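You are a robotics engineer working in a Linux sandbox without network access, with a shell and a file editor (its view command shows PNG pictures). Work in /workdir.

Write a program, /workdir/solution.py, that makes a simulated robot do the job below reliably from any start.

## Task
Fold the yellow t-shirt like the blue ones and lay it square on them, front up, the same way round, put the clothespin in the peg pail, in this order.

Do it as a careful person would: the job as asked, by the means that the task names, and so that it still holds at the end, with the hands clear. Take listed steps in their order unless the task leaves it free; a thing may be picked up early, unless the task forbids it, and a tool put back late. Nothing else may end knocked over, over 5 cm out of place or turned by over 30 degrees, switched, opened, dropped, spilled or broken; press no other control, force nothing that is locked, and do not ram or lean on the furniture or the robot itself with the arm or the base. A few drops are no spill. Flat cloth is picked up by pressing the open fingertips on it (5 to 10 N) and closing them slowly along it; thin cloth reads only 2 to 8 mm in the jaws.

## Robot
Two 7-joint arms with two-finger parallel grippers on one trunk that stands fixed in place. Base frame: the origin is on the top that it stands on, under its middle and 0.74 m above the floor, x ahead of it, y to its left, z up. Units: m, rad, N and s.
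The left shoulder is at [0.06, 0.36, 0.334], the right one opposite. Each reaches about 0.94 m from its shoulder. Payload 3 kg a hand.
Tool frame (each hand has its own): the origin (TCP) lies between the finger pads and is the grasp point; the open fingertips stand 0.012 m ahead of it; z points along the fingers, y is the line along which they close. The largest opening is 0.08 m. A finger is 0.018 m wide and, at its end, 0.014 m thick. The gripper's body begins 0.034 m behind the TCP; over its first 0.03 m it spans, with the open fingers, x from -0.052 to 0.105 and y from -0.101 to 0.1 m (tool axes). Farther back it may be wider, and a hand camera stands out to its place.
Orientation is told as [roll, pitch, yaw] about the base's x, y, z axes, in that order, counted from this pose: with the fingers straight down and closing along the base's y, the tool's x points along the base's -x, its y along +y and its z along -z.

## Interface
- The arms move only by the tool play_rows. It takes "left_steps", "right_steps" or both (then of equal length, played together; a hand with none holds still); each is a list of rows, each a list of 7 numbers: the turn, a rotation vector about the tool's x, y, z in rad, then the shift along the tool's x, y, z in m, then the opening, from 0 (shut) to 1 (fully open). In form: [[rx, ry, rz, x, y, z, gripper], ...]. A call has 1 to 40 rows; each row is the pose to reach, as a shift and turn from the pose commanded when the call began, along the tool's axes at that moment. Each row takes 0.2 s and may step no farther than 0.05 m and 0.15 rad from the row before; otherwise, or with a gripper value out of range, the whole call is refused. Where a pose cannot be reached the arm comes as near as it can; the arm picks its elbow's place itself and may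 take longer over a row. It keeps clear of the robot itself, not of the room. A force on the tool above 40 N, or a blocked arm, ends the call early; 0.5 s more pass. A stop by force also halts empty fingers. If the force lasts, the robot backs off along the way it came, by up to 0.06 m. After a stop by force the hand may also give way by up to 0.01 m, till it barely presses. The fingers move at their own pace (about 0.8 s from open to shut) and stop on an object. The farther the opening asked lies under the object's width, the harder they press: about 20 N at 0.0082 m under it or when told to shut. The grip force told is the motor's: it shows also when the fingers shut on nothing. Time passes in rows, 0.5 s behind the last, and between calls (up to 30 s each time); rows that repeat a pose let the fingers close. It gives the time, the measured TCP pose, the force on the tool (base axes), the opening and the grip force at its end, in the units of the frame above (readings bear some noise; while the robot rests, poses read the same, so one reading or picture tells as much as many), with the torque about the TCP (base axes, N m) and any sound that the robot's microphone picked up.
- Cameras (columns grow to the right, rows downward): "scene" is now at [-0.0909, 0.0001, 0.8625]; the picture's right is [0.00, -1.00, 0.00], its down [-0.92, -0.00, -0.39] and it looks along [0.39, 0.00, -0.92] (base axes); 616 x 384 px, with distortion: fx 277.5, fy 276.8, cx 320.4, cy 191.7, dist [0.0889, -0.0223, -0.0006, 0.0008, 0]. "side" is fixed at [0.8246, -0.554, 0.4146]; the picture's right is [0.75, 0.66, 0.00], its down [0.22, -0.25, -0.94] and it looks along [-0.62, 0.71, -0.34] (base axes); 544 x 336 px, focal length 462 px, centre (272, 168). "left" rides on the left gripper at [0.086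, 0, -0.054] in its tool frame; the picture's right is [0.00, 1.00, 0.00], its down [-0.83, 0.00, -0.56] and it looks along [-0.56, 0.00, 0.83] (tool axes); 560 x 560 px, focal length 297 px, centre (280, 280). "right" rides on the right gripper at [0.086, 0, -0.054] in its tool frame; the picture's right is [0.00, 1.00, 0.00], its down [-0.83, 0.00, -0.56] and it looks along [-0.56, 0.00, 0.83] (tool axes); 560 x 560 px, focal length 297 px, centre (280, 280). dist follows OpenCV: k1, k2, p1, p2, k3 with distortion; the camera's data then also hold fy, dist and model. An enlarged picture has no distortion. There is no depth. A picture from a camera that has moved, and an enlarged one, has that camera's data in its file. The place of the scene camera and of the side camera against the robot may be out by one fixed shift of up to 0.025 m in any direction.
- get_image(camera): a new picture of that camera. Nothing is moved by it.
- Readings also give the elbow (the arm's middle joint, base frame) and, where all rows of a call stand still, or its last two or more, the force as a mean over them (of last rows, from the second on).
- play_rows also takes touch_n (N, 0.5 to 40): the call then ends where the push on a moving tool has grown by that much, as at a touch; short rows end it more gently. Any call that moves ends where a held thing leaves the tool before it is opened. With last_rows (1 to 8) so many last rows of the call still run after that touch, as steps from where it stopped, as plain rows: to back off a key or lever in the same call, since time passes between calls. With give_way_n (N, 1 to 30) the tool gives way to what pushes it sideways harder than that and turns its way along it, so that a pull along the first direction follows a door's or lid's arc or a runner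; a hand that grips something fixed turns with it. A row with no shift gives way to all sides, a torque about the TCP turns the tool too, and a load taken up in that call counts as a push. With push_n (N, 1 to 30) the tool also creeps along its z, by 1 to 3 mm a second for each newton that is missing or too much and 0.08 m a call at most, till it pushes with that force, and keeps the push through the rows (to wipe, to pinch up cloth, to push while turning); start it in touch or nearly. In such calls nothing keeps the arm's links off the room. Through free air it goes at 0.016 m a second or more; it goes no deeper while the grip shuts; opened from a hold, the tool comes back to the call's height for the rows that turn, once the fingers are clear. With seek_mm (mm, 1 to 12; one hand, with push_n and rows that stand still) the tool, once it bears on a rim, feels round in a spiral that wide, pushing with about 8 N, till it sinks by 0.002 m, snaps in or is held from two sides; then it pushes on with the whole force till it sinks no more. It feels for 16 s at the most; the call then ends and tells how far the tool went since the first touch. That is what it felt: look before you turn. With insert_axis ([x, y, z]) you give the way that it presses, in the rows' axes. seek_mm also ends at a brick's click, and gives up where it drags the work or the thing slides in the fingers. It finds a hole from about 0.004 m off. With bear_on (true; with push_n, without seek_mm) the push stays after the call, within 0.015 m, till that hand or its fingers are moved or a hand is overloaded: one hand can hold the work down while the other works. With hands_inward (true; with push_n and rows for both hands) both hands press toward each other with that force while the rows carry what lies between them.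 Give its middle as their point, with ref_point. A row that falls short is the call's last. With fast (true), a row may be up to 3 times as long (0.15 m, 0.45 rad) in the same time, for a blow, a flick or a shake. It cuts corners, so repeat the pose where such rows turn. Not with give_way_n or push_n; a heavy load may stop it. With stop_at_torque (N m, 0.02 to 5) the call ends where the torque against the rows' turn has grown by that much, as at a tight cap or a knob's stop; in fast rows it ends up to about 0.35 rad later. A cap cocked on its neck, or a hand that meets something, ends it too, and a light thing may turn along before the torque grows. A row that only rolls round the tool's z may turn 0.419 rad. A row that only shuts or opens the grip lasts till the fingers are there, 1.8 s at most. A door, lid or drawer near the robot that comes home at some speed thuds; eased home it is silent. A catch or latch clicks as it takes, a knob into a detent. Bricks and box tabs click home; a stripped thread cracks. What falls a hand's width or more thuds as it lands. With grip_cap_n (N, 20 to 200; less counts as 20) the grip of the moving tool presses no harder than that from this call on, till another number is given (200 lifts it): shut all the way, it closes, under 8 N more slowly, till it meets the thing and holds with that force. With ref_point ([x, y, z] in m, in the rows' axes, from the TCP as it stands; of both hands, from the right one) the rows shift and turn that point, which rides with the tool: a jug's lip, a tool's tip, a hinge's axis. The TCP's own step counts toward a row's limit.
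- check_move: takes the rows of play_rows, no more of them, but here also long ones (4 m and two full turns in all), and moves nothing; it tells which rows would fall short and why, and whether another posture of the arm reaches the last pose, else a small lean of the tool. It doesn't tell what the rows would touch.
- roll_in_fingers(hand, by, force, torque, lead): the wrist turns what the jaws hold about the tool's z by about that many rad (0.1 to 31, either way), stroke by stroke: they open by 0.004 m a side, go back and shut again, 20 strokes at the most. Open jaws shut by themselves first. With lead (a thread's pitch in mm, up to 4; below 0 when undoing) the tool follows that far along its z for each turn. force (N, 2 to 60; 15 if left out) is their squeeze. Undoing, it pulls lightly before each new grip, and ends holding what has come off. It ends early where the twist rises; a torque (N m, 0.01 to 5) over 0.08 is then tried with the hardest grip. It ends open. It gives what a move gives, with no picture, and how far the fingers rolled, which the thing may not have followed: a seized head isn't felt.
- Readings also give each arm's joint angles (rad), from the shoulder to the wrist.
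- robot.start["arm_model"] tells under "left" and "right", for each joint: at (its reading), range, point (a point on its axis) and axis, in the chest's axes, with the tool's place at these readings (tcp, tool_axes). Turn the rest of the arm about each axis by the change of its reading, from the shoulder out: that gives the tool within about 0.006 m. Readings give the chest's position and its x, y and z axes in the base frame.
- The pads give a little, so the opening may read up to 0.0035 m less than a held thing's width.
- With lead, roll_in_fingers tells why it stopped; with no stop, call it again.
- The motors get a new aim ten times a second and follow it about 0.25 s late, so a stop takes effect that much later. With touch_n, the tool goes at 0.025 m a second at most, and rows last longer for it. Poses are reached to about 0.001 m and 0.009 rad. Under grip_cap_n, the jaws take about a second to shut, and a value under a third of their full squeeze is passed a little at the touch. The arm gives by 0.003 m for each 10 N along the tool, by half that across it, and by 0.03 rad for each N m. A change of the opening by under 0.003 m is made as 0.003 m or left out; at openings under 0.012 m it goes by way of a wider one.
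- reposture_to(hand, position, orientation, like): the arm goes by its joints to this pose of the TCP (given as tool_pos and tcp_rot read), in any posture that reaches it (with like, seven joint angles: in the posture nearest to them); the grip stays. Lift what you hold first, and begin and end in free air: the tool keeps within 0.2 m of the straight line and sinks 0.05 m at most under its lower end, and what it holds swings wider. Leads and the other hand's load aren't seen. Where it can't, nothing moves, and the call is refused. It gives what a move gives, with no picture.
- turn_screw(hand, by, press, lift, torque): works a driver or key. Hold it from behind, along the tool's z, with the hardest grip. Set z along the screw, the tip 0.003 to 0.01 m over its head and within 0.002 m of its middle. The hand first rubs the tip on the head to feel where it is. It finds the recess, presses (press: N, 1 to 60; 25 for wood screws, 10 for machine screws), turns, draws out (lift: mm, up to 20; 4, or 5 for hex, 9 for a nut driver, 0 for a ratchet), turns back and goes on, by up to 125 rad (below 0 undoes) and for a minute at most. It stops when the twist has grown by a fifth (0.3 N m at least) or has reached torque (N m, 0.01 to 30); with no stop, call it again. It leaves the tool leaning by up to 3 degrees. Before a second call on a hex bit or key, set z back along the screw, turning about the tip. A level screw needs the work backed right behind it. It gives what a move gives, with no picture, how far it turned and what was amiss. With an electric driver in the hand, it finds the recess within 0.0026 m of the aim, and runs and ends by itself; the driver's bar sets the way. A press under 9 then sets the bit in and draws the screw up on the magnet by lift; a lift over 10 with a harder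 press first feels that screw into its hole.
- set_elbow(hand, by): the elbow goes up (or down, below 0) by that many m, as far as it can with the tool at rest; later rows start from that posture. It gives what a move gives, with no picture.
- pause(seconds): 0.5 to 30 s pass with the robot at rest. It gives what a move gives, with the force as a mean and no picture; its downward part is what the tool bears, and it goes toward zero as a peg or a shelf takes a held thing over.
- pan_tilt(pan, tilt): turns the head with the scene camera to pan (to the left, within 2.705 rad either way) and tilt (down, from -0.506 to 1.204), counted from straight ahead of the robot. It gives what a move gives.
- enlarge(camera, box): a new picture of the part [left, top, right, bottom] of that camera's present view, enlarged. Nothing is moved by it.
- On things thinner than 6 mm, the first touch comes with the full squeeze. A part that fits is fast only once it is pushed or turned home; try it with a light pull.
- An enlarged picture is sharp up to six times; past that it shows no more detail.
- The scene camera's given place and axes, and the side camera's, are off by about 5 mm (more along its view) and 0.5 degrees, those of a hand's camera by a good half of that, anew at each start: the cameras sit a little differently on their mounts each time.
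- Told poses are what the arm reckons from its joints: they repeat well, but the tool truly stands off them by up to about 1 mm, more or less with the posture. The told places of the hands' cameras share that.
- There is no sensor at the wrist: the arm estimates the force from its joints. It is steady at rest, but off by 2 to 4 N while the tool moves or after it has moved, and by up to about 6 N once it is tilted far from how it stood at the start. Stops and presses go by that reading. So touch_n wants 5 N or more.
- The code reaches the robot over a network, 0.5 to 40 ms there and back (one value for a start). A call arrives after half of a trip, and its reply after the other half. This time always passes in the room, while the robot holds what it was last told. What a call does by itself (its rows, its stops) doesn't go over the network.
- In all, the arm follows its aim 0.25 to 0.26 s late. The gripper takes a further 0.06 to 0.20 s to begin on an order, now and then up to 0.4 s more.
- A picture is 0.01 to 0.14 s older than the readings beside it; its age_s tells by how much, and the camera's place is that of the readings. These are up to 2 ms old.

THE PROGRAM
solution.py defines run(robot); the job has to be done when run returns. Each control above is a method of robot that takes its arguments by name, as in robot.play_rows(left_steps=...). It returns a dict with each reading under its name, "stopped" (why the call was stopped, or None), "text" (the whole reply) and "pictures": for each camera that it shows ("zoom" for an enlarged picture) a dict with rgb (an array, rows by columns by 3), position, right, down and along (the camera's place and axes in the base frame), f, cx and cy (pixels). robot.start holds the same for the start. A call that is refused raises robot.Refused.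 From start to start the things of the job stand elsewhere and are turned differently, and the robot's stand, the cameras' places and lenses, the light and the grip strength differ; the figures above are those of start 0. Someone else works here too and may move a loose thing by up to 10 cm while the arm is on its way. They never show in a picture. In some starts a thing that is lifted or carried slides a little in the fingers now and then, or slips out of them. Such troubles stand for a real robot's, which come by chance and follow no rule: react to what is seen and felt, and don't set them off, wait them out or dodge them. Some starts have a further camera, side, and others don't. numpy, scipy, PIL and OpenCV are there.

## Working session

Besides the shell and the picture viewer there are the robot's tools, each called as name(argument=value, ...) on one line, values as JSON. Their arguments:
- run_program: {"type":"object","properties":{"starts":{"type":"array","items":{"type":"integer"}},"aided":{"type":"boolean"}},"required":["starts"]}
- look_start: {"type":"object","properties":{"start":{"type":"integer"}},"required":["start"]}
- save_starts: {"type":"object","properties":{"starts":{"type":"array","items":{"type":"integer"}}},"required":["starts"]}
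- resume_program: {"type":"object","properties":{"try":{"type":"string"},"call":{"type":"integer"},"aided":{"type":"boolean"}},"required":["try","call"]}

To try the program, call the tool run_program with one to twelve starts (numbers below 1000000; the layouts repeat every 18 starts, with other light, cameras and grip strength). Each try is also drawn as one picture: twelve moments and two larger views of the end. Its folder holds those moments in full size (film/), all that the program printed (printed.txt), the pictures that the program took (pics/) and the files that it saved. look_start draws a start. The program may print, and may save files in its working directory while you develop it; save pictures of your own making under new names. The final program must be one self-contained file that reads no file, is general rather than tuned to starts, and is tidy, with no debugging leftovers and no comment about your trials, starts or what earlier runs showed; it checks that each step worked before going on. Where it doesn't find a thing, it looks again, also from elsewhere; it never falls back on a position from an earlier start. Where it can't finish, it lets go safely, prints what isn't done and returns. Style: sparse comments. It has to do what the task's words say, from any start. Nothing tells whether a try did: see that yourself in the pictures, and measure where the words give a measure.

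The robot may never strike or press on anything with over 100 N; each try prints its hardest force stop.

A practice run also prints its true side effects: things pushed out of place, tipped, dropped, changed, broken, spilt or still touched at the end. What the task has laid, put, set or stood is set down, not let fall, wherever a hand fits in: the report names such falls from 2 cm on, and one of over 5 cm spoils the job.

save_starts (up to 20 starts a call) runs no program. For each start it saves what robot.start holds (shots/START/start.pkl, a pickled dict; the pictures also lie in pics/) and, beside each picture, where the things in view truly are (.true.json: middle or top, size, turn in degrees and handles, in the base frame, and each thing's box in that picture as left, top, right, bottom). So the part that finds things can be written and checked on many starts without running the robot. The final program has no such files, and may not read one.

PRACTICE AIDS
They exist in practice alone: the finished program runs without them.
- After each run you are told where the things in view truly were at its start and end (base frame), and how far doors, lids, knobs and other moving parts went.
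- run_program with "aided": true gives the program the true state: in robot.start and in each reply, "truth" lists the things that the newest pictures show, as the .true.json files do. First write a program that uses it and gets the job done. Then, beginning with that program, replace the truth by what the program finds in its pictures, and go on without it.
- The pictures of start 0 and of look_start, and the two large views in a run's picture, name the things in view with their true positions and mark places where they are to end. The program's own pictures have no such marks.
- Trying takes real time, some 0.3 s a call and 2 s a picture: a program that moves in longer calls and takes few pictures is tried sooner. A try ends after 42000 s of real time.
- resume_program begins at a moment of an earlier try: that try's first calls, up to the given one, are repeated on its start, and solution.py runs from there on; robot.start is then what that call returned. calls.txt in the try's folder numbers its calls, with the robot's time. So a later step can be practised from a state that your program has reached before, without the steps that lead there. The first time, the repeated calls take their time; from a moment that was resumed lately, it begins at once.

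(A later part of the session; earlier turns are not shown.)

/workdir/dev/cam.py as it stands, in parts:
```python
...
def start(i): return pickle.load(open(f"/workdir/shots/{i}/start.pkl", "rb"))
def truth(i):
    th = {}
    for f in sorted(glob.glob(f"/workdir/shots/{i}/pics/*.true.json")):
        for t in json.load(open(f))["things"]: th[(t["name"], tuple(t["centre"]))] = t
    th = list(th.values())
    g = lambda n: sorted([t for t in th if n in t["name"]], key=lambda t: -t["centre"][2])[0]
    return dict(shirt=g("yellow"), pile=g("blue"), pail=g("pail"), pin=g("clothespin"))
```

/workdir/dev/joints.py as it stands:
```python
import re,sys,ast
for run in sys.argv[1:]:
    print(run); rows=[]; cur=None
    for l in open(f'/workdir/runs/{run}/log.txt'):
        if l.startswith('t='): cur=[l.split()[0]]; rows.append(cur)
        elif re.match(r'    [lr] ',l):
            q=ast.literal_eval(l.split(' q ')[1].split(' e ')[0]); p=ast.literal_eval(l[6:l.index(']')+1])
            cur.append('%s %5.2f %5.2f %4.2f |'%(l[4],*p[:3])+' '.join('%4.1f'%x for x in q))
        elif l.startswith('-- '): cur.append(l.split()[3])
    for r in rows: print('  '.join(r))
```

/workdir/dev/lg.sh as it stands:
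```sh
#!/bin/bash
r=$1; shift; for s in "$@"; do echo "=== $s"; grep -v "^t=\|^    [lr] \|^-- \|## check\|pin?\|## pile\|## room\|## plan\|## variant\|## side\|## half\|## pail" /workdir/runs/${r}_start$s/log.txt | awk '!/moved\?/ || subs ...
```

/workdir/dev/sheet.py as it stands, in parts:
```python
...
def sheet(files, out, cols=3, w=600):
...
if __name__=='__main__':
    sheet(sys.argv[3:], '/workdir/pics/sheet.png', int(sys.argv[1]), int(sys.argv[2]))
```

```bash
cd /workdir/runs; awk '/snap 11/,/show 13/' 020_start10/log.txt | cut -c1-200; python - <<'E'
import re,glob,sys
sys.path.insert(0,'../dev'); import cam as C, numpy as np
for s in (4,10):
    t=C.truth(s)['pile']; print(s,t)
E
grep -h "show 13" 020_start4/log.txt
```

```text
-- snap 11 above pile
## moved? stray=0.000
## lay first=(0, 0.012) beyond=0.001
## check text=every row is in reach
t=121.4 wall=3209 rows=15 stop=None
    l [0.628, 0.481, 0.07, -0.002, -0.285, -2.611]  err 0.001/0.00 F [-0.0, -2.0, 2.0] op 0.0049 q [-0.18, 0.62, -0.05, 1.86, 0.14, 0.94, -2.94] e [0.3, 0.41, 0.54]
    r [0.508, 0.41, 0.07, 0.288, -0.752, 0.531]  err 0.001/0.01 F [-1.0, -1.0, 0.0] op 0.0053 q [0.9, 1.4, 0.23, 0.79, -0.81, 0.22, 0.92] e [0.25, -0.09, 0.31]
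-- snap 12 on pile
t=123.2 wall=3263 rows=5 stop=None
    l [0.608, 0.512, 0.14, -0.002, -0.285, -2.609]  err 0.001/0.00 F [-0.0, 0.0, -0.0] op 0.0449 q [-0.22, 0.46, -0.07, 1.91, 0.11, 1.05, -2.97] e [0.27, 0.41, 0.58]
    r [0.487, 0.441, 0.14, 0.359, -0.848, 0.529]  err 0.001/0.01 F [-1.0, -1.0, -1.0] op 0.0452 q [0.91, 1.33, 0.29, 0.78, -0.93, 0.2, 0.99] e [0.24, -0.09, 0.33]
t=126.6 wall=3278 rows=12 stop=None
    l [0.719, 0.454, 0.349, 0.0, -0.002, -2.615]  err 0.001/0.00 F [1.0, -1.0, -2.0] op 0.0359 q [-0.32, 0.36, 0.21, 1.54, -0.08, 1.25, -2.71] e [0.24, 0.4, 0.6]
    r [0.442, 0.294, 0.349, -0.005, 0.0, 0.532]  err 0.001/0.00 F [0.0, -1.0, -1.0] op 0.0362 q [0.76, 0.85, 0.59, 0.84, -0.44, 1.55, 0.66] e [0.23, -0.13, 0.49]
-- show 13 laid frame [0.602, 0.41] 300.3
4 {'name': 'small folded blue t-shirt', 'centre': [0.493, 0.416, 0.031], 'size': [0.189, 0.229, 0.021], 'yaw': 99.0, 'tilt': 0, 'foot_top_z': [0.021, 0.042], 'box': [391, 198, 544, 264]}
10 {'name': 'small folded blue t-shirt', 'centre': [0.605, 0.413, 0.031], 'size': [0.189, 0.229, 0.021], 'yaw': 30.0, 'tilt': 0, 'foot_top_z': [0.021, 0.042], 'box': [240, 279, 401, 336]}
-- show 13 laid frame [0.495, 0.413] 8.8
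```

run_program(starts=[0,3,8,9,2,7,10,11,13,17], aided=true)

```text
start 0: the program ran to its end; ended at 244 s after 191 calls; force stops 0; side effects: none; picture: runs/021_start0/film.png
truly, at the start (base frame, m): small yellow t-shirt middle [0.354, -0.155, 0.002], its own corners (two of the hem, then the upper outer ends) [[0.604, -0.291, 0.002], [0.563, 0.039, 0.002], [0.209, 0.081, 0.003], [0.272, -0.42, 0.003]], the middle of its top edge [0.153, -0.18, 0.002], 100% lying open; clothespin middle [0.006, 0.215, 0.005], turned -131.0 degrees; peg pail middle [0.199, 0.224, 0.043], turned 154.0 degrees; small folded blue t-shirt middle [0.488, 0.245, 0.031], turned 86.0 degrees; small folded blue t-shirt middle [0.478, 0.246, 0.01], turned 83.0 degrees
truly, at the end (base frame, m): small yellow t-shirt middle [0.507, 0.244, 0.063], its own corners (two of the hem, then the upper outer ends) [[0.632, 0.177, 0.011], [0.404, 0.216, 0.043], [0.531, 0.27, 0.073], [0.455, 0.253, 0.064]], the middle of its top edge [0.466, 0.236, 0.083], 22% lying open; clothespin middle [0.199, 0.222, 0.009], turned -31.0 degrees; peg pail middle [0.2, 0.224, 0.043], turned 154.0 degrees; small folded blue t-shirt middle [0.488, 0.245, 0.031], turned 86.0 degrees; small folded blue t-shirt middle [0.478, 0.246, 0.01], turned 83.0 degrees

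start 3: the program ran to its end; ended at 206 s after 154 calls; force stops 0; side effects: none; picture: runs/021_start3/film.png
truly, at the start (base frame, m): small yellow t-shirt middle [0.374, -0.154, 0.002], its own corners (two of the hem, then the upper outer ends) [[0.576, -0.355, 0.002], [0.629, -0.027, 0.002], [0.301, 0.113, 0.003], [0.22, -0.385, 0.003]], the middle of its top edge [0.174, -0.122, 0.002], 100% lying open; clothespin middle [0.002, 0.194, 0.005], turned 46.0 degrees; peg pail middle [0.248, 0.344, 0.043], turned 65.0 degrees; small folded blue t-shirt middle [0.515, 0.28, 0.031], turned 81.0 degrees; small folded blue t-shirt middle [0.505, 0.284, 0.01], turned 79.0 degrees
truly, at the end (base frame, m): small yellow t-shirt middle [0.52, 0.273, 0.055], its own corners (two of the hem, then the upper outer ends) [[0.416, 0.269, 0.051], [0.419, 0.3, 0.045], [0.487, 0.227, 0.058], [0.543, 0.322, 0.05]], the middle of its top edge [0.413, 0.288, 0.052], 24% lying open; clothespin middle [0.258, 0.337, 0.009], turned 147.0 degrees; peg pail middle [0.253, 0.341, 0.043], turned 65.0 degrees; small folded blue t-shirt middle [0.515, 0.28, 0.031], turned 81.0 degrees; small folded blue t-shirt middle [0.505, 0.284, 0.01], turned 79.0 degrees

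start 8: the program ran to its end; ended at 177 s after 137 calls; force stops 1, the hardest at 40 N; side effects: none; picture: runs/021_start8/film.png
truly, at the start (base frame, m): small yellow t-shirt middle [0.385, -0.174, 0.002], its own corners (two of the hem, then the upper outer ends) [[0.623, -0.331, 0.002], [0.609, 0.002, 0.002], [0.26, 0.073, 0.003], [0.281, -0.431, 0.003]], the middle of its top edge [0.182, -0.183, 0.002], 100% lying open; clothespin middle [0.126, 0.07, 0.005], turned -74.0 degrees; peg pail middle [0.231, 0.306, 0.043], turned -82.0 degrees; small folded blue t-shirt middle [0.48, 0.317, 0.031], turned 62.0 degrees; small folded blue t-shirt middle [0.471, 0.313, 0.01], turned 59.0 degrees
truly, at the end (base frame, m): small yellow t-shirt middle [0.477, 0.31, 0.054], its own corners (two of the hem, then the upper outer ends) [[0.374, 0.342, 0.052], [0.398, 0.371, 0.054], [0.417, 0.267, 0.057], [0.492, 0.34, 0.058]], the middle of its top edge [0.386, 0.362, 0.055], 25% lying open; clothespin middle [0.232, 0.305, 0.009], turned -30.0 degrees; peg pail middle [0.231, 0.306, 0.043], turned -82.0 degrees; small folded blue t-shirt middle [0.48, 0.317, 0.031], turned 62.0 degrees; small folded blue t-shirt middle [0.471, 0.313, 0.01], turned 59.0 degrees

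start 9: the program ran to its end; ended at 204 s after 128 calls; force stops 0; side effects: none; picture: runs/021_start9/film.png
truly, at the start (base frame, m): small yellow t-shirt middle [0.354, -0.138, 0.002], its own corners (two of the hem, then the upper outer ends) [[0.59, -0.299, 0.002], [0.581, 0.034, 0.002], [0.233, 0.111, 0.003], [0.246, -0.393, 0.003]], the middle of its top edge [0.151, -0.143, 0.002], 100% lying open; clothespin middle [0.152, 0.052, 0.005], turned 74.0 degrees; peg pail middle [0.195, 0.238, 0.043], turned -44.0 degrees; small folded blue t-shirt middle [0.502, 0.29, 0.031], turned 100.0 degrees; small folded blue t-shirt middle [0.491, 0.278, 0.01], turned 98.0 degrees
truly, at the end (base frame, m): small yellow t-shirt middle [0.386, -0.028, 0.026], its own corners (two of the hem, then the upper outer ends) [[0.371, -0.066, 0.06], [0.402, -0.014, 0.069], [0.37, -0.087, 0.033], [0.371, -0.02, 0.021]], the middle of its top edge [0.367, -0.045, 0.064], 16% lying open; clothespin middle [0.152, 0.052, 0.005], turned 74.0 degrees; peg pail middle [0.195, 0.238, 0.043], turned -44.0 degrees; small folded blue t-shirt middle [0.502, 0.29, 0.031], turned 100.0 degrees; small folded blue t-shirt middle [0.491, 0.278, 0.01], turned 98.0 degrees

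start 2: the program ran to its end; ended at 171 s after 121 calls; force stops 0; side effects: none; picture: runs/021_start2/film.png
truly, at the start (base frame, m): small yellow t-shirt middle [0.318, 0.097, 0.002], its own corners (two of the hem, then the upper outer ends) [[0.352, -0.187, 0.002], [0.597, 0.038, 0.002], [0.427, 0.351, 0.003], [0.055, 0.011, 0.003]], the middle of its top edge [0.181, 0.246, 0.002], 100% lying open; clothespin middle [0.26, 0.461, 0.005], turned 21.0 degrees; peg pail middle [0.48, 0.533, 0.043], turned 44.0 degrees; small folded blue t-shirt middle [0.659, 0.339, 0.031], turned 59.0 degrees; small folded blue t-shirt middle [0.643, 0.337, 0.01], turned 56.0 degrees
truly, at the end (base frame, m): small yellow t-shirt middle [0.663, 0.339, 0.054], its own corners (two of the hem, then the upper outer ends) [[0.569, 0.367, 0.046], [0.597, 0.406, 0.052], [0.656, 0.334, 0.047], [0.669, 0.411, 0.065]], the middle of its top edge [0.57, 0.396, 0.043], 26% lying open; clothespin middle [0.488, 0.535, 0.009], turned -179.0 degrees; peg pail middle [0.48, 0.533, 0.043], turned 44.0 degrees; small folded blue t-shirt middle [0.664, 0.342, 0.031], turned 59.0 degrees; small folded blue t-shirt middle [0.647, 0.339, 0.01], turned 57.0 degrees

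start 7: the program ran to its end; ended at 177 s after 121 calls; force stops 0; side effects: none; picture: runs/021_start7/film.png
truly, at the start (base frame, m): small yellow t-shirt middle [0.339, 0.109, 0.002], its own corners (two of the hem, then the upper outer ends) [[0.408, -0.168, 0.002], [0.623, 0.086, 0.002], [0.414, 0.375, 0.003], [0.089, -0.01, 0.003]], the middle of its top edge [0.184, 0.24, 0.002], 100% lying open; clothespin middle [0.219, 0.595, 0.005], turned 127.0 degrees; peg pail middle [0.41, 0.525, 0.043], turned -109.0 degrees; small folded blue t-shirt middle [0.703, 0.369, 0.031], turned 57.0 degrees; small folded blue t-shirt middle [0.687, 0.368, 0.01], turned 54.0 degrees
truly, at the end (base frame, m): small yellow t-shirt middle [0.699, 0.362, 0.056], its own corners (two of the hem, then the upper outer ends) [[0.606, 0.41, 0.057], [0.636, 0.449, 0.055], [0.67, 0.343, 0.05], [0.714, 0.426, 0.062]], the middle of its top edge [0.62, 0.427, 0.057], 24% lying open; clothespin middle [0.414, 0.523, 0.009], turned -180.0 degrees; peg pail middle [0.41, 0.525, 0.043], turned -109.0 degrees; small folded blue t-shirt middle [0.703, 0.369, 0.031], turned 57.0 degrees; small folded blue t-shirt middle [0.687, 0.368, 0.01], turned 54.0 degrees

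start 10: the program ran to its end; ended at 178 s after 129 calls; force stops 0; side effects: none; picture: runs/021_start10/film.png
truly, at the start (base frame, m): small yellow t-shirt middle [0.339, 0.105, 0.002], its own corners (two of the hem, then the upper outer ends) [[0.385, -0.177, 0.002], [0.621, 0.058, 0.002], [0.437, 0.364, 0.003], [0.08, 0.008, 0.003]], the middle of its top edge [0.196, 0.248, 0.002], 100% lying open; clothespin middle [0.298, 0.483, 0.005], turned -27.0 degrees; peg pail middle [0.406, 0.596, 0.043], turned 78.0 degrees; small folded blue t-shirt middle [0.605, 0.413, 0.031], turned 30.0 degrees; small folded blue t-shirt middle [0.598, 0.42, 0.01], turned 28.0 degrees
truly, at the end (base frame, m): small yellow t-shirt middle [0.603, 0.392, 0.054], its own corners (two of the hem, then the upper outer ends) [[0.536, 0.478, 0.048], [0.579, 0.493, 0.06], [0.563, 0.383, 0.05], [0.645, 0.442, 0.062]], the middle of its top edge [0.554, 0.483, 0.054], 26% lying open; clothespin middle [0.405, 0.594, 0.009], turned 0.0 degrees; peg pail middle [0.406, 0.596, 0.043], turned 78.0 degrees; small folded blue t-shirt middle [0.604, 0.415, 0.031], turned 32.0 degrees; small folded blue t-shirt middle [0.598, 0.422, 0.01], turned 29.0 degrees

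start 11: the program ran to its end; ended at 150 s after 122 calls; force stops 0; side effects: none; picture: runs/021_start11/film.png
truly, at the start (base frame, m): small yellow t-shirt middle [0.317, 0.119, 0.002], its own corners (two of the hem, then the upper outer ends) [[0.393, -0.156, 0.002], [0.602, 0.103, 0.002], [0.387, 0.387, 0.003], [0.07, -0.006, 0.003]], the middle of its top edge [0.16, 0.246, 0.002], 100% lying open; clothespin middle [0.28, 0.48, 0.005], turned 73.0 degrees; peg pail middle [0.493, 0.562, 0.043], turned 46.0 degrees; small folded blue t-shirt middle [0.683, 0.401, 0.031], turned 67.0 degrees
truly, at the end (base frame, m): small yellow t-shirt middle [0.68, 0.39, 0.056], its own corners (two of the hem, then the upper outer ends) [[0.583, 0.42, 0.052], [0.604, 0.438, 0.053], [0.667, 0.405, 0.059], [0.676, 0.458, 0.068]], the middle of its top edge [0.595, 0.441, 0.051], 24% lying open; clothespin middle [0.502, 0.561, 0.009], turned -180.0 degrees; peg pail middle [0.493, 0.562, 0.043], turned 46.0 degrees; small folded blue t-shirt middle [0.683, 0.401, 0.031], turned 67.0 degrees; small folded blue t-shirt middle [0.672, 0.401, 0.01], turned 64.0 degrees

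start 13: the program ran to its end; ended at 199 s after 138 calls; force stops 0; side effects: none; picture: runs/021_start13/film.png
truly, at the start (base frame, m): small yellow t-shirt middle [0.312, 0.089, 0.002], its own corners (two of the hem, then the upper outer ends) [[0.358, -0.192, 0.002], [0.594, 0.043, 0.002], [0.41, 0.349, 0.003], [0.053, -0.008, 0.003]], the middle of its top edge [0.169, 0.233, 0.002], 100% lying open; clothespin middle [0.273, 0.488, 0.005], turned 107.0 degrees; peg pail middle [0.449, 0.504, 0.043], turned 93.0 degrees; small folded blue t-shirt middle [0.674, 0.318, 0.031], turned 29.0 degrees
truly, at the end (base frame, m): small yellow t-shirt middle [0.674, 0.317, 0.054], its own corners (two of the hem, then the upper outer ends) [[0.614, 0.398, 0.05], [0.651, 0.412, 0.052], [0.611, 0.309, 0.05], [0.718, 0.375, 0.06]], the middle of its top edge [0.634, 0.413, 0.045], 25% lying open; clothespin middle [0.458, 0.501, 0.009], turned 179.0 degrees; peg pail middle [0.449, 0.504, 0.043], turned 93.0 degrees; small folded blue t-shirt middle [0.68, 0.32, 0.031], turned 30.0 degrees; small folded blue t-shirt middle [0.672, 0.326, 0.01], turned 27.0 degrees

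start 17: the program ran to its end; ended at 197 s after 135 calls; force stops 0; side effects: none; picture: runs/021_start17/film.png
truly, at the start (base frame, m): small yellow t-shirt middle [0.356, -0.142, 0.002], its own corners (two of the hem, then the upper outer ends) [[0.591, -0.303, 0.002], [0.583, 0.03, 0.002], [0.235, 0.107, 0.003], [0.247, -0.397, 0.002]], the middle of its top edge [0.153, -0.147, 0.002], 100% lying open; clothespin middle [0.01, 0.203, 0.005], turned -32.0 degrees; peg pail middle [0.247, 0.377, 0.043], turned 103.0 degrees; small folded blue t-shirt middle [0.491, 0.221, 0.031], turned 100.0 degrees; small folded blue t-shirt middle [0.48, 0.209, 0.01], turned 97.0 degrees
truly, at the end (base frame, m): small yellow t-shirt middle [0.415, 0.027, 0.028], its own corners (two of the hem, then the upper outer ends) [[0.388, 0.13, 0.005], [0.388, 0.055, 0.051], [0.391, -0.05, 0.039], [0.424, 0.045, 0.011]], the middle of its top edge [0.371, 0.021, 0.028], 17% lying open; clothespin middle [0.01, 0.203, 0.005], turned -32.0 degrees; peg pail middle [0.247, 0.377, 0.043], turned 103.0 degrees; small folded blue t-shirt middle [0.491, 0.221, 0.031], turned 100.0 degrees; small folded blue t-shirt middle [0.48, 0.209, 0.01], turned 97.0 degrees
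```

```bash
cd /workdir/runs; ../dev/lg.sh 021 0 3 8 9 2 7 10 11 13 17 | grep -v "## grasp\|## release\|## pin at\|## carry ok=True" | sed 's/TEXT time: \([0-9.]*\).*/TEXT \1/' | tr '\n' ' ' | sed 's/=== /\n=== /g; s/## //g; s/ table=[0-9.]*//g'; echo; cat > ../dev/tiles.py <<'E'
import sys,glob,cv2,numpy as np
run,tag=sys.argv[1:3]; size=int(sys.argv[3]); cols=int(sys.argv[4]); T=[]
for s in sys.argv[5:]:
    for f in sorted(glob.glob(f'/workdir/runs/{run}_start{s}/s[hn]*_{tag}.png'))[:1 if tag=='bundle' else 9]:
        im=cv2.imread(f); im=cv2.resize(im,(size*im.shape[1]//im.shape[0],size),interpolation=cv2.INTER_AREA)
        cv2.putText(im,s,(5,size-8),0,0.8,(0,255,255),2); T.append(im)
W=max(t.shape[1] for t in T); T=[np.pad(t,((0,0),(0,W-t.shape[1]),(0,0))) for t in T]; T+=[T[0]*0]*(-len(T)%cols)
cv2.imwrite('/workdir/pics/sheet.png',np.vstack([np.hstack(T[i:i+cols]) for i in range(0,len(T),cols)]))
E
python ../dev/tiles.py 021 laid 330 2 0 3 8 2 7 10 11 13
```

```text
=== 0 bundle length=0.212 width=0.180 peel cloth=0.000 peel cloth=0.000 carry ok=False     TEXT 116.8 lay on pile: a hand didn't get where it should     TEXT 125.7     TEXT 126.9     TEXT 128.0 bundle length=0.189 width=0.161 moved? stray=6.000 lay on pile: the shirt was moved bundle length=0.194 width=0.157 peel cloth=0.000 peel cloth=0.000 lay first=(0, 0, 0) beyond=0.000 laid length=0.192 width=0.166 off=[0.013, 0.002] turn=5.224 pile=[0.21, 0.185] 
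=== 3 fold half: a hand didn't get hold of the shirt     TEXT 83.8 bundle length=0.210 width=0.175 peel cloth=0.000 peel cloth=0.000 lay first=(0, 0, 0) beyond=0.000 laid length=0.212 width=0.177 off=[-0.004, -0.001] turn=-1.881 pile=[0.211, 0.186] 
=== 8     TEXT 19.2     TEXT 85.3 lay on pile: a hand didn't get where it should     TEXT 88.0 bundle length=0.215 width=0.188 peel cloth=0.000 peel cloth=0.000 lay first=(0, 0, 0) beyond=0.000 laid length=0.215 width=0.190 off=[-0.008, -0.001] turn=-3.549 pile=[0.214, 0.189] 
=== 9     TEXT 87.0     TEXT 100.1 lay on pile: a hand didn't get where it should     TEXT 102.9 bundle length=0.222 width=0.180 peel cloth=0.000 peel cloth=0.000 carry ok=False     TEXT 141.2 lay on pile: a hand didn't get where it should     TEXT 150.4     TEXT 151.6     TEXT 152.7     TEXT 158.8 bundle length=0.133 width=0.186 lay on pile: the folded shirt isn't of the blue ones' size bundle length=0.132 width=0.186 lay on pile: the folded shirt isn't of the blue ones' size not done: the folded shirt isn't of the blue ones' size 
=== 2 bundle length=0.217 width=0.182 peel cloth=0.000 peel cloth=0.000 lay first=(0, 0, 0) beyond=0.000 laid length=0.223 width=0.184 off=[-0.009, 0.002] turn=-1.689 pile=[0.212, 0.187] 
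=== 7 bundle length=0.208 width=0.179 peel cloth=0.000 peel cloth=0.000 lay first=(0, 0, 0) beyond=0.000 laid length=0.208 width=0.178 off=[-0.009, -0.004] turn=-3.706 pile=[0.213, 0.186] 
=== 10 bundle length=0.206 width=0.185 peel cloth=0.000 peel cloth=0.000 lay first=(0, 0.012, 0.016) beyond=0.002 laid length=0.212 width=0.185 off=[0.009, -0.01] turn=-4.598 pile=[0.21, 0.186] 
=== 11 bundle length=0.215 width=0.175 peel cloth=0.000 peel cloth=0.000 lay first=(0.2, 0.004, 0) beyond=0.000 laid length=0.211 width=0.180 off=[-0.003, -0.006] turn=-4.799 pile=[0.213, 0.187] 
=== 13 bundle length=0.214 width=0.182     TEXT 102.6 lay on pile: a hand didn't get where it should bundle length=0.214 width=0.182 peel cloth=0.000 peel cloth=0.000 lay first=(0, 0, 0) beyond=0.000 laid length=0.211 width=0.183 off=[-0.009, -0.002] turn=-2.826 pile=[0.211, 0.187] 
=== 17     TEXT 90.3 lay on pile: a hand didn't get where it should     TEXT 93.2 bundle length=0.207 width=0.181 lay on pile: the shirt was moved bundle length=0.207 width=0.181 peel cloth=0.000 peel cloth=0.004 carry ok=False     TEXT 154.7 lay on pile: a hand didn't get where it should     TEXT 167.0 bundle length=0.161 width=0.182 moved? stray=13.200 lay on pile: the shirt was moved not done: the shirt was moved 
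```

View /workdir/pics/sheet.png

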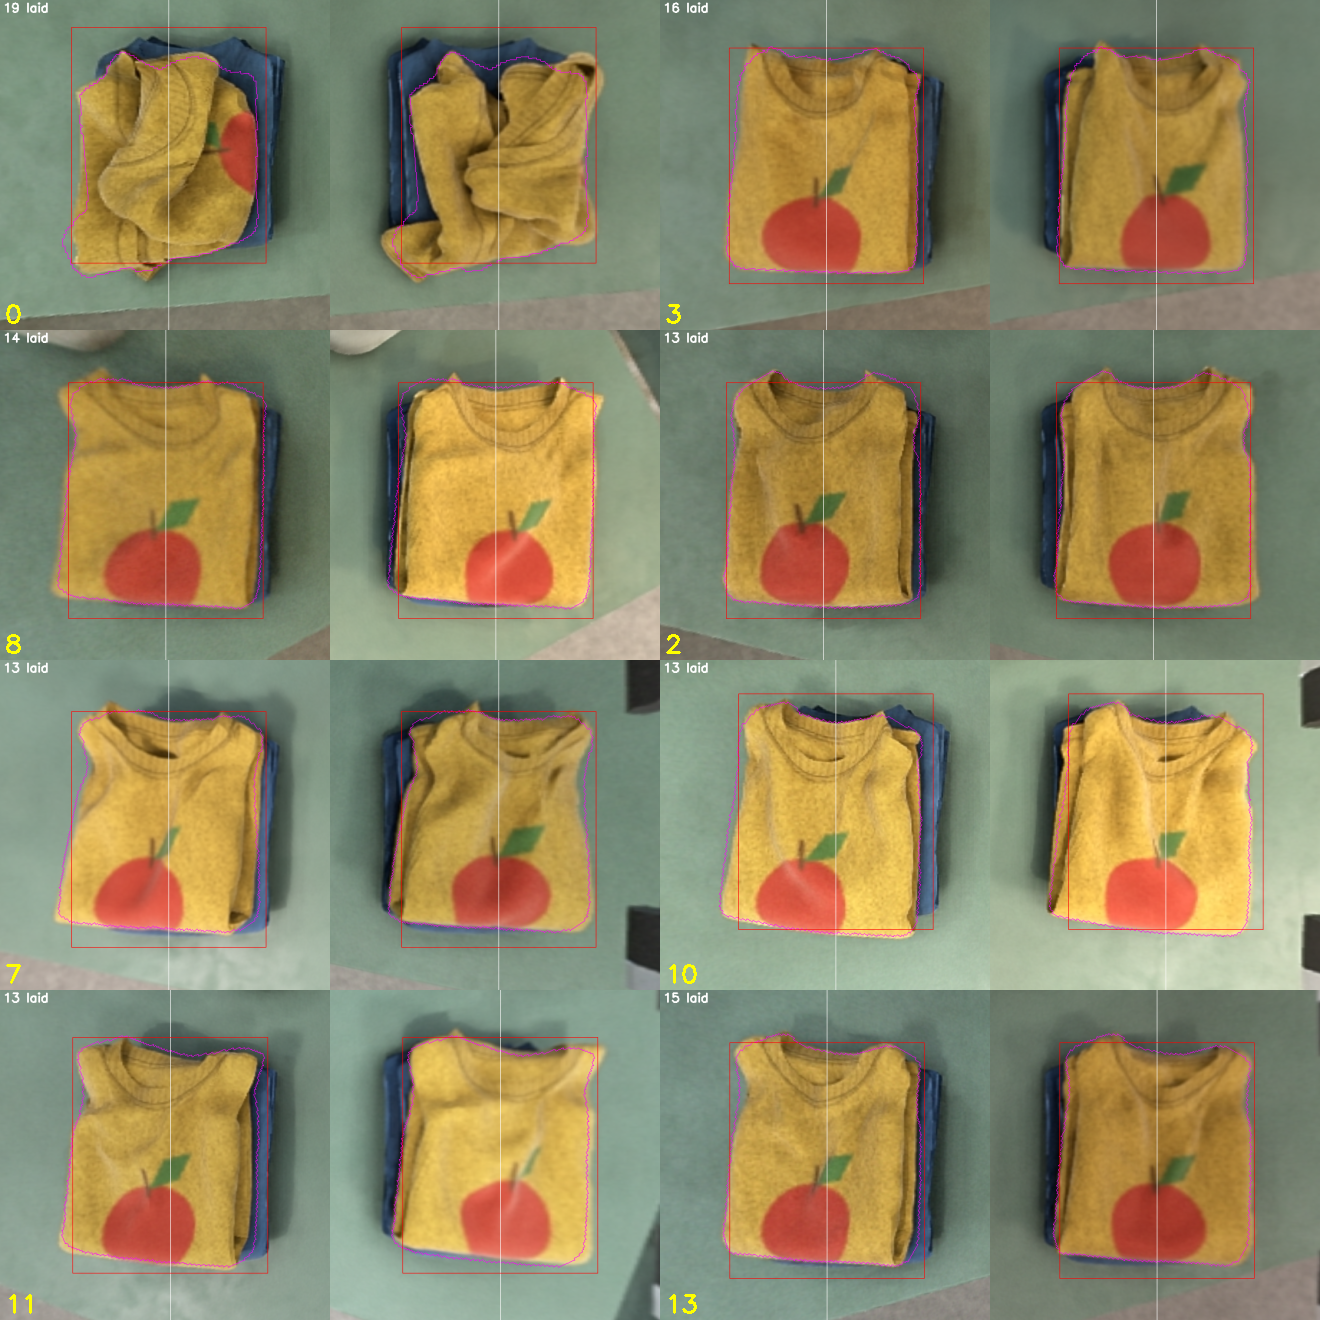

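```bash
cd /workdir/dev; python -c "
import cam as C,numpy as np
m=C.start(0)['arm_model']['right']; print(np.round(m['range'],2).tolist()); print(np.round(m['at'],3).tolist()); print(np.round(m['point'],3).tolist()); print(np.round(m['axis'],2).tolist())"; for s in 0 17; do python joints.py 021_start$s | awk '/half/{f=1} f{print; n++} n>=(s==0?12:26){exit}' s=$s; done; grep -h "check text" ../runs/021_start{0,17}/log.txt | grep -v "every row" | head -3 | cut -c1-300; grep -h "TEXT time: 102.6" -B3 ../runs/021_start13/log.txt | cut -c1-200
```

```text
[[-2.86, 2.86], [-1.73, 1.73], [-2.86, 2.86], [0.1, 3.04], [-2.86, 2.86], [-0.58, 3.12], [-3.65, 2.08]]
[0.259, 0.112, 0.081, 2.003, -0.011, 1.026, 0.343]
[[0.06, -0.36, 0.0], [0.06, -0.36, 0.0], [0.094, -0.351, 0.314], [0.172, -0.324, 0.305], [0.521, -0.199, 0.177], [0.521, -0.199, 0.177], [0.604, -0.169, 0.07]]
[[0.0, 0.0, 1.0], [-0.26, 0.97, 0.0], [0.11, 0.03, 0.99], [-0.33, 0.94, 0.01], [0.81, 0.29, -0.52], [-0.34, 0.94, -0.0], [0.0, 0.0, -1.0]]
t=89.2  l  0.35  0.07 0.03 |-0.1  0.5  0.7  2.7 -0.3  0.1 -1.3  r  0.28 -0.05 0.03 | 1.5  0.4 -0.3  2.5  2.2  0.1 -2.0  half
t=91.8  l  0.36  0.12 0.13 |-1.2  0.4  1.6  2.8 -0.3  0.4 -1.4  r  0.29  0.00 0.13 | 1.6  0.1 -0.5  2.8  0.5  0.0 -0.4
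t=94.6  l  0.49  0.40 0.35 |-2.1  0.7  2.2  2.4 -0.6  1.2 -1.3  r  0.47  0.09 0.35 | 1.6  0.2 -0.8  1.8  0.2  1.2 -0.8
t=98.2  l  0.44  0.13 0.35 |-1.7  0.5  2.4  2.4 -0.4  1.2 -1.2  r  0.28 -0.15 0.35 | 1.3 -0.9 -0.5  2.7 -0.4  1.3  0.0  bundle
t=101.0  l  0.39  0.12 0.19 |-1.5  0.5  2.0  2.8 -0.2  0.5 -1.5  r  0.30 -0.00 0.19 | 1.3 -0.1 -0.4  2.8 -0.6  0.2  0.5
t=102.6  l  0.34  0.09 0.08 |-0.4  0.3  1.0  2.8 -0.0  0.0 -1.5  r  0.26 -0.03 0.08 | 1.4  0.2 -0.6  2.6 -1.7 -0.0  1.6
t=104.2  l  0.33  0.08 0.03 |-0.0  0.5  0.6  2.8 -0.0 -0.1 -1.5  r  0.26 -0.04 0.03 | 0.9  0.4  0.0  2.5 -2.2  0.1  2.1
t=113.1  l  0.33  0.07 0.02 | 0.0  0.5  0.6  2.8 -0.0 -0.2 -1.5  r  0.26 -0.04 0.02 | 0.8  0.4  0.1  2.5 -2.2  0.1  2.1  pinched
t=115.1  l  0.39  0.04 0.11 |-0.3  0.3  0.9  2.5  0.0  0.4 -1.5  r  0.32 -0.08 0.11 | 1.3  0.2 -0.8  2.6 -2.0 -0.3  1.7  peel
t=116.8  l  0.45  0.00 0.23 |-0.4  0.2  1.1  2.3  0.2  0.8 -1.6  r  0.37 -0.11 0.20 | 1.8  0.2 -1.4  2.4 -2.5 -0.6  2.1  failed
t=125.7  l  0.45  0.00 0.03 | 0.0  0.7  0.6  2.3 -0.2  0.3 -1.4  r  0.37 -0.11 0.04 | 1.1  0.5 -0.6  2.7 -1.1 -0.5  0.6
t=126.9  l  0.45  0.00 0.03 | 0.0  0.7  0.6  2.3 -0.2  0.3 -1.4  r  0.37 -0.11 0.03 | 1.1  0.5 -0.6  2.7 -1.1 -0.5  0.6
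t=85.8  l  0.33  0.13 0.03 |-0.4  0.6  0.7  2.7 -0.9  0.1 -1.1  r  0.25  0.01 0.03 | 1.6  0.5 -0.2  2.4  2.2 -0.0 -1.8  half
t=88.8  l  0.36  0.13 0.12 |-1.1  0.6  1.5  2.8 -0.7  0.5 -1.2  r  0.28  0.01 0.13 | 0.4  0.3  0.8  2.3  2.3 -0.4 -2.1
t=90.3  l  0.41  0.21 0.19 |-1.7  0.7  1.9  2.7 -0.6  0.8 -1.1  r  0.32  0.02 0.18 | 0.5  0.3  0.6  2.1  2.9 -0.6 -3.0  failed
t=91.7  l  0.40  0.21 0.19 |-1.7  0.7  1.9  2.8 -0.7  0.8 -1.1  r  0.32  0.02 0.18 | 0.5  0.3  0.6  2.1  2.9 -0.6 -3.1
t=92.5  l  0.40  0.21 0.22 |-1.7  0.7  2.0  2.7 -0.6  0.8 -1.1
t=93.2  r  0.32  0.02 0.18 | 0.5  0.3  0.6  2.1  2.9 -0.6 -3.1
t=97.4  l  0.52  0.36 0.34 |-0.0 -0.3  0.0  2.3 -0.0  1.1 -0.0  r  0.32  0.02 0.18 | 0.5  0.3  0.6  2.1  2.9 -0.6 -3.1
t=102.9  l  0.52  0.36 0.34 |-0.0 -0.3  0.0  2.3 -0.0  1.1 -0.0  r  0.67 -0.08 0.27 | 0.3  0.4  0.1  1.6 -0.0  1.1  0.5
t=103.6  l  0.52  0.36 0.34 |-0.0 -0.3  0.0  2.3 -0.0  1.1 -0.0  r  0.67 -0.08 0.27 | 0.3  0.4  0.1  1.6 -0.0  1.1  0.5
t=107.3  l  0.46  0.38 0.35 | 0.2 -0.5 -0.2  2.5 -0.1  1.1 -1.4  r  0.52  0.06 0.35 | 0.4  0.2  0.4  1.8 -0.1  1.2 -0.9
t=111.0  l  0.43  0.17 0.35 | 0.5 -0.4 -0.0  2.5 -0.0  1.1 -1.7  r  0.25 -0.10 0.35 | 0.5 -0.8  0.4  2.7  0.3  1.2 -0.3  bundle
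t=113.8  l  0.38  0.13 0.19 | 0.7 -0.2 -0.2  2.8  0.6  0.5 -2.0  r  0.30  0.00 0.19 | 0.2 -0.2  0.9  2.8  0.1  0.2 -0.1
t=115.7  l  0.34  0.12 0.08 | 0.9  0.1 -0.1  2.8  1.3  0.3 -2.6  r  0.26 -0.00 0.08 |-1.3 -0.3  2.4  2.8 -0.1 -0.1  0.3  failed
t=117.5  l  0.34  0.12 0.08 | 0.9  0.1 -0.1  2.8  1.3  0.3 -2.5  r  0.26 -0.00 0.08 |-1.3 -0.3  2.4  2.8 -0.1 -0.1  0.3
t=119.7  l  0.34  0.11 0.22 | 0.7 -0.4 -0.0  2.9  0.5  0.6 -1.8
t=121.6  r  0.26 -0.00 0.22 | 0.5 -0.4  0.7  2.8  0.3  0.4 -0.1
t=124.8  l  0.52  0.36 0.34 |-0.0 -0.3 -0.0  2.3  0.0  1.1 -0.0  r  0.26 -0.00 0.22 | 0.5 -0.4  0.7  2.8  0.3  0.4 -0.1
t=127.4  l  0.52  0.36 0.34 |-0.0 -0.3 -0.0  2.3  0.0  1.1 -0.0  r  0.67 -0.08 0.27 | 0.3  0.4  0.1  1.6 -0.1  1.1  0.5
t=128.9  l  0.52  0.36 0.34 |-0.0 -0.3 -0.0  2.3 -0.0  1.1 -0.0  r  0.67 -0.08 0.27 | 0.3  0.4  0.1  1.6 -0.1  1.1  0.5
t=132.4  l  0.47  0.38 0.35 | 0.2 -0.4 -0.2  2.5 -0.1  1.1 -1.4  r  0.52  0.06 0.35 | 0.3  0.2  0.4  1.7 -0.1  1.2 -0.9
t=135.4  l  0.43  0.17 0.35 | 0.5 -0.4 -0.0  2.4 -0.0  1.1 -1.6  r  0.26 -0.10 0.35 | 0.4 -0.8  0.4  2.7  0.3  1.2 -0.4  bundle
t=137.5  l  0.38  0.13 0.19 | 0.7 -0.2 -0.1  2.8  0.6  0.5 -2.0  r  0.30 -0.00 0.19 | 0.1 -0.2  0.9  2.8  0.2  0.2 -0.1
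t=139.4  l  0.34  0.12 0.08 | 0.8  0.1 -0.0  2.8  1.3  0.2 -2.5  r  0.26 -0.00 0.08 |-1.3 -0.3  2.4  2.8 -0.2 -0.2  0.3
t=140.8  l  0.32  0.13 0.03 | 0.8  0.3  0.0  2.7  1.7  0.2 -3.0  r  0.24  0.01 0.03 |-1.4 -0.5  2.6  2.8 -0.2 -0.3  0.5
t=150.1  l  0.32  0.13 0.02 | 0.8  0.3  0.0  2.7  1.8  0.2 -3.0  r  0.24  0.02 0.02 |-1.5 -0.5  2.6  2.7 -0.2 -0.3  0.5  pinched
t=152.9  l  0.38  0.09 0.11 | 0.8  0.1 -0.1  2.6  0.7  0.5 -2.1  r  0.30 -0.03 0.11 |-1.4 -0.4  2.1  2.5 -1.9 -0.4  1.7  peel
## check text=right hand would fall short: row 3, 4, 5, 6, 7, 8, 9 (row 3: joint 6, 7 at its end (1 is at the shoulder); short by 0.039 m and 0.0 rad; another posture of the arm reache
## check text=right hand would fall short: row 11, 12, 13, 14 (row 11: the arm would meet the other arm; short by 0.019 m and 0.0 rad; another posture of the arm reaches the last pose)
## check text=right hand would fall short: row 11, 12, 13, 14 (row 11: the arm would meet the other arm; short by 0.07 m and 0.0 rad; no clear posture reaches the last pose from here; 
t=102.6 wall=2245 rows=6 stop=None
    l [0.264, 0.032, 0.286, 0.047, -0.122, -0.89]  err 0.116/0.19 F [0.0, 0.0, -1.0] op 0.0452 q [2.82, 1.44, -2.0, 2.62, 1.18, 1.54, -0.73] e [-0.21, 0.19, 0.41]
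    r [0.416, -0.159, 0.269, -0.063, -0.157, 2.258]  err 0.091/0.15 F [3.0, -1.0, -2.0] op 0.0452 q [-0.11, -0.4, 0.56, 2.61, 0.48, 0.92, -2.14] e [0.01, -0.31, 0.65]
    TEXT time: 102.6 | left_tool_pos: [0.2639, 0.0319, 0.2858] | left_tcp_rot: [0.047, -0.122, -0.89] | left_contact_force: [0.1, 0.0, -1.2] | left_wrist_torque: [0.05, -0.02, 0.24] | left_opening: 0.
```

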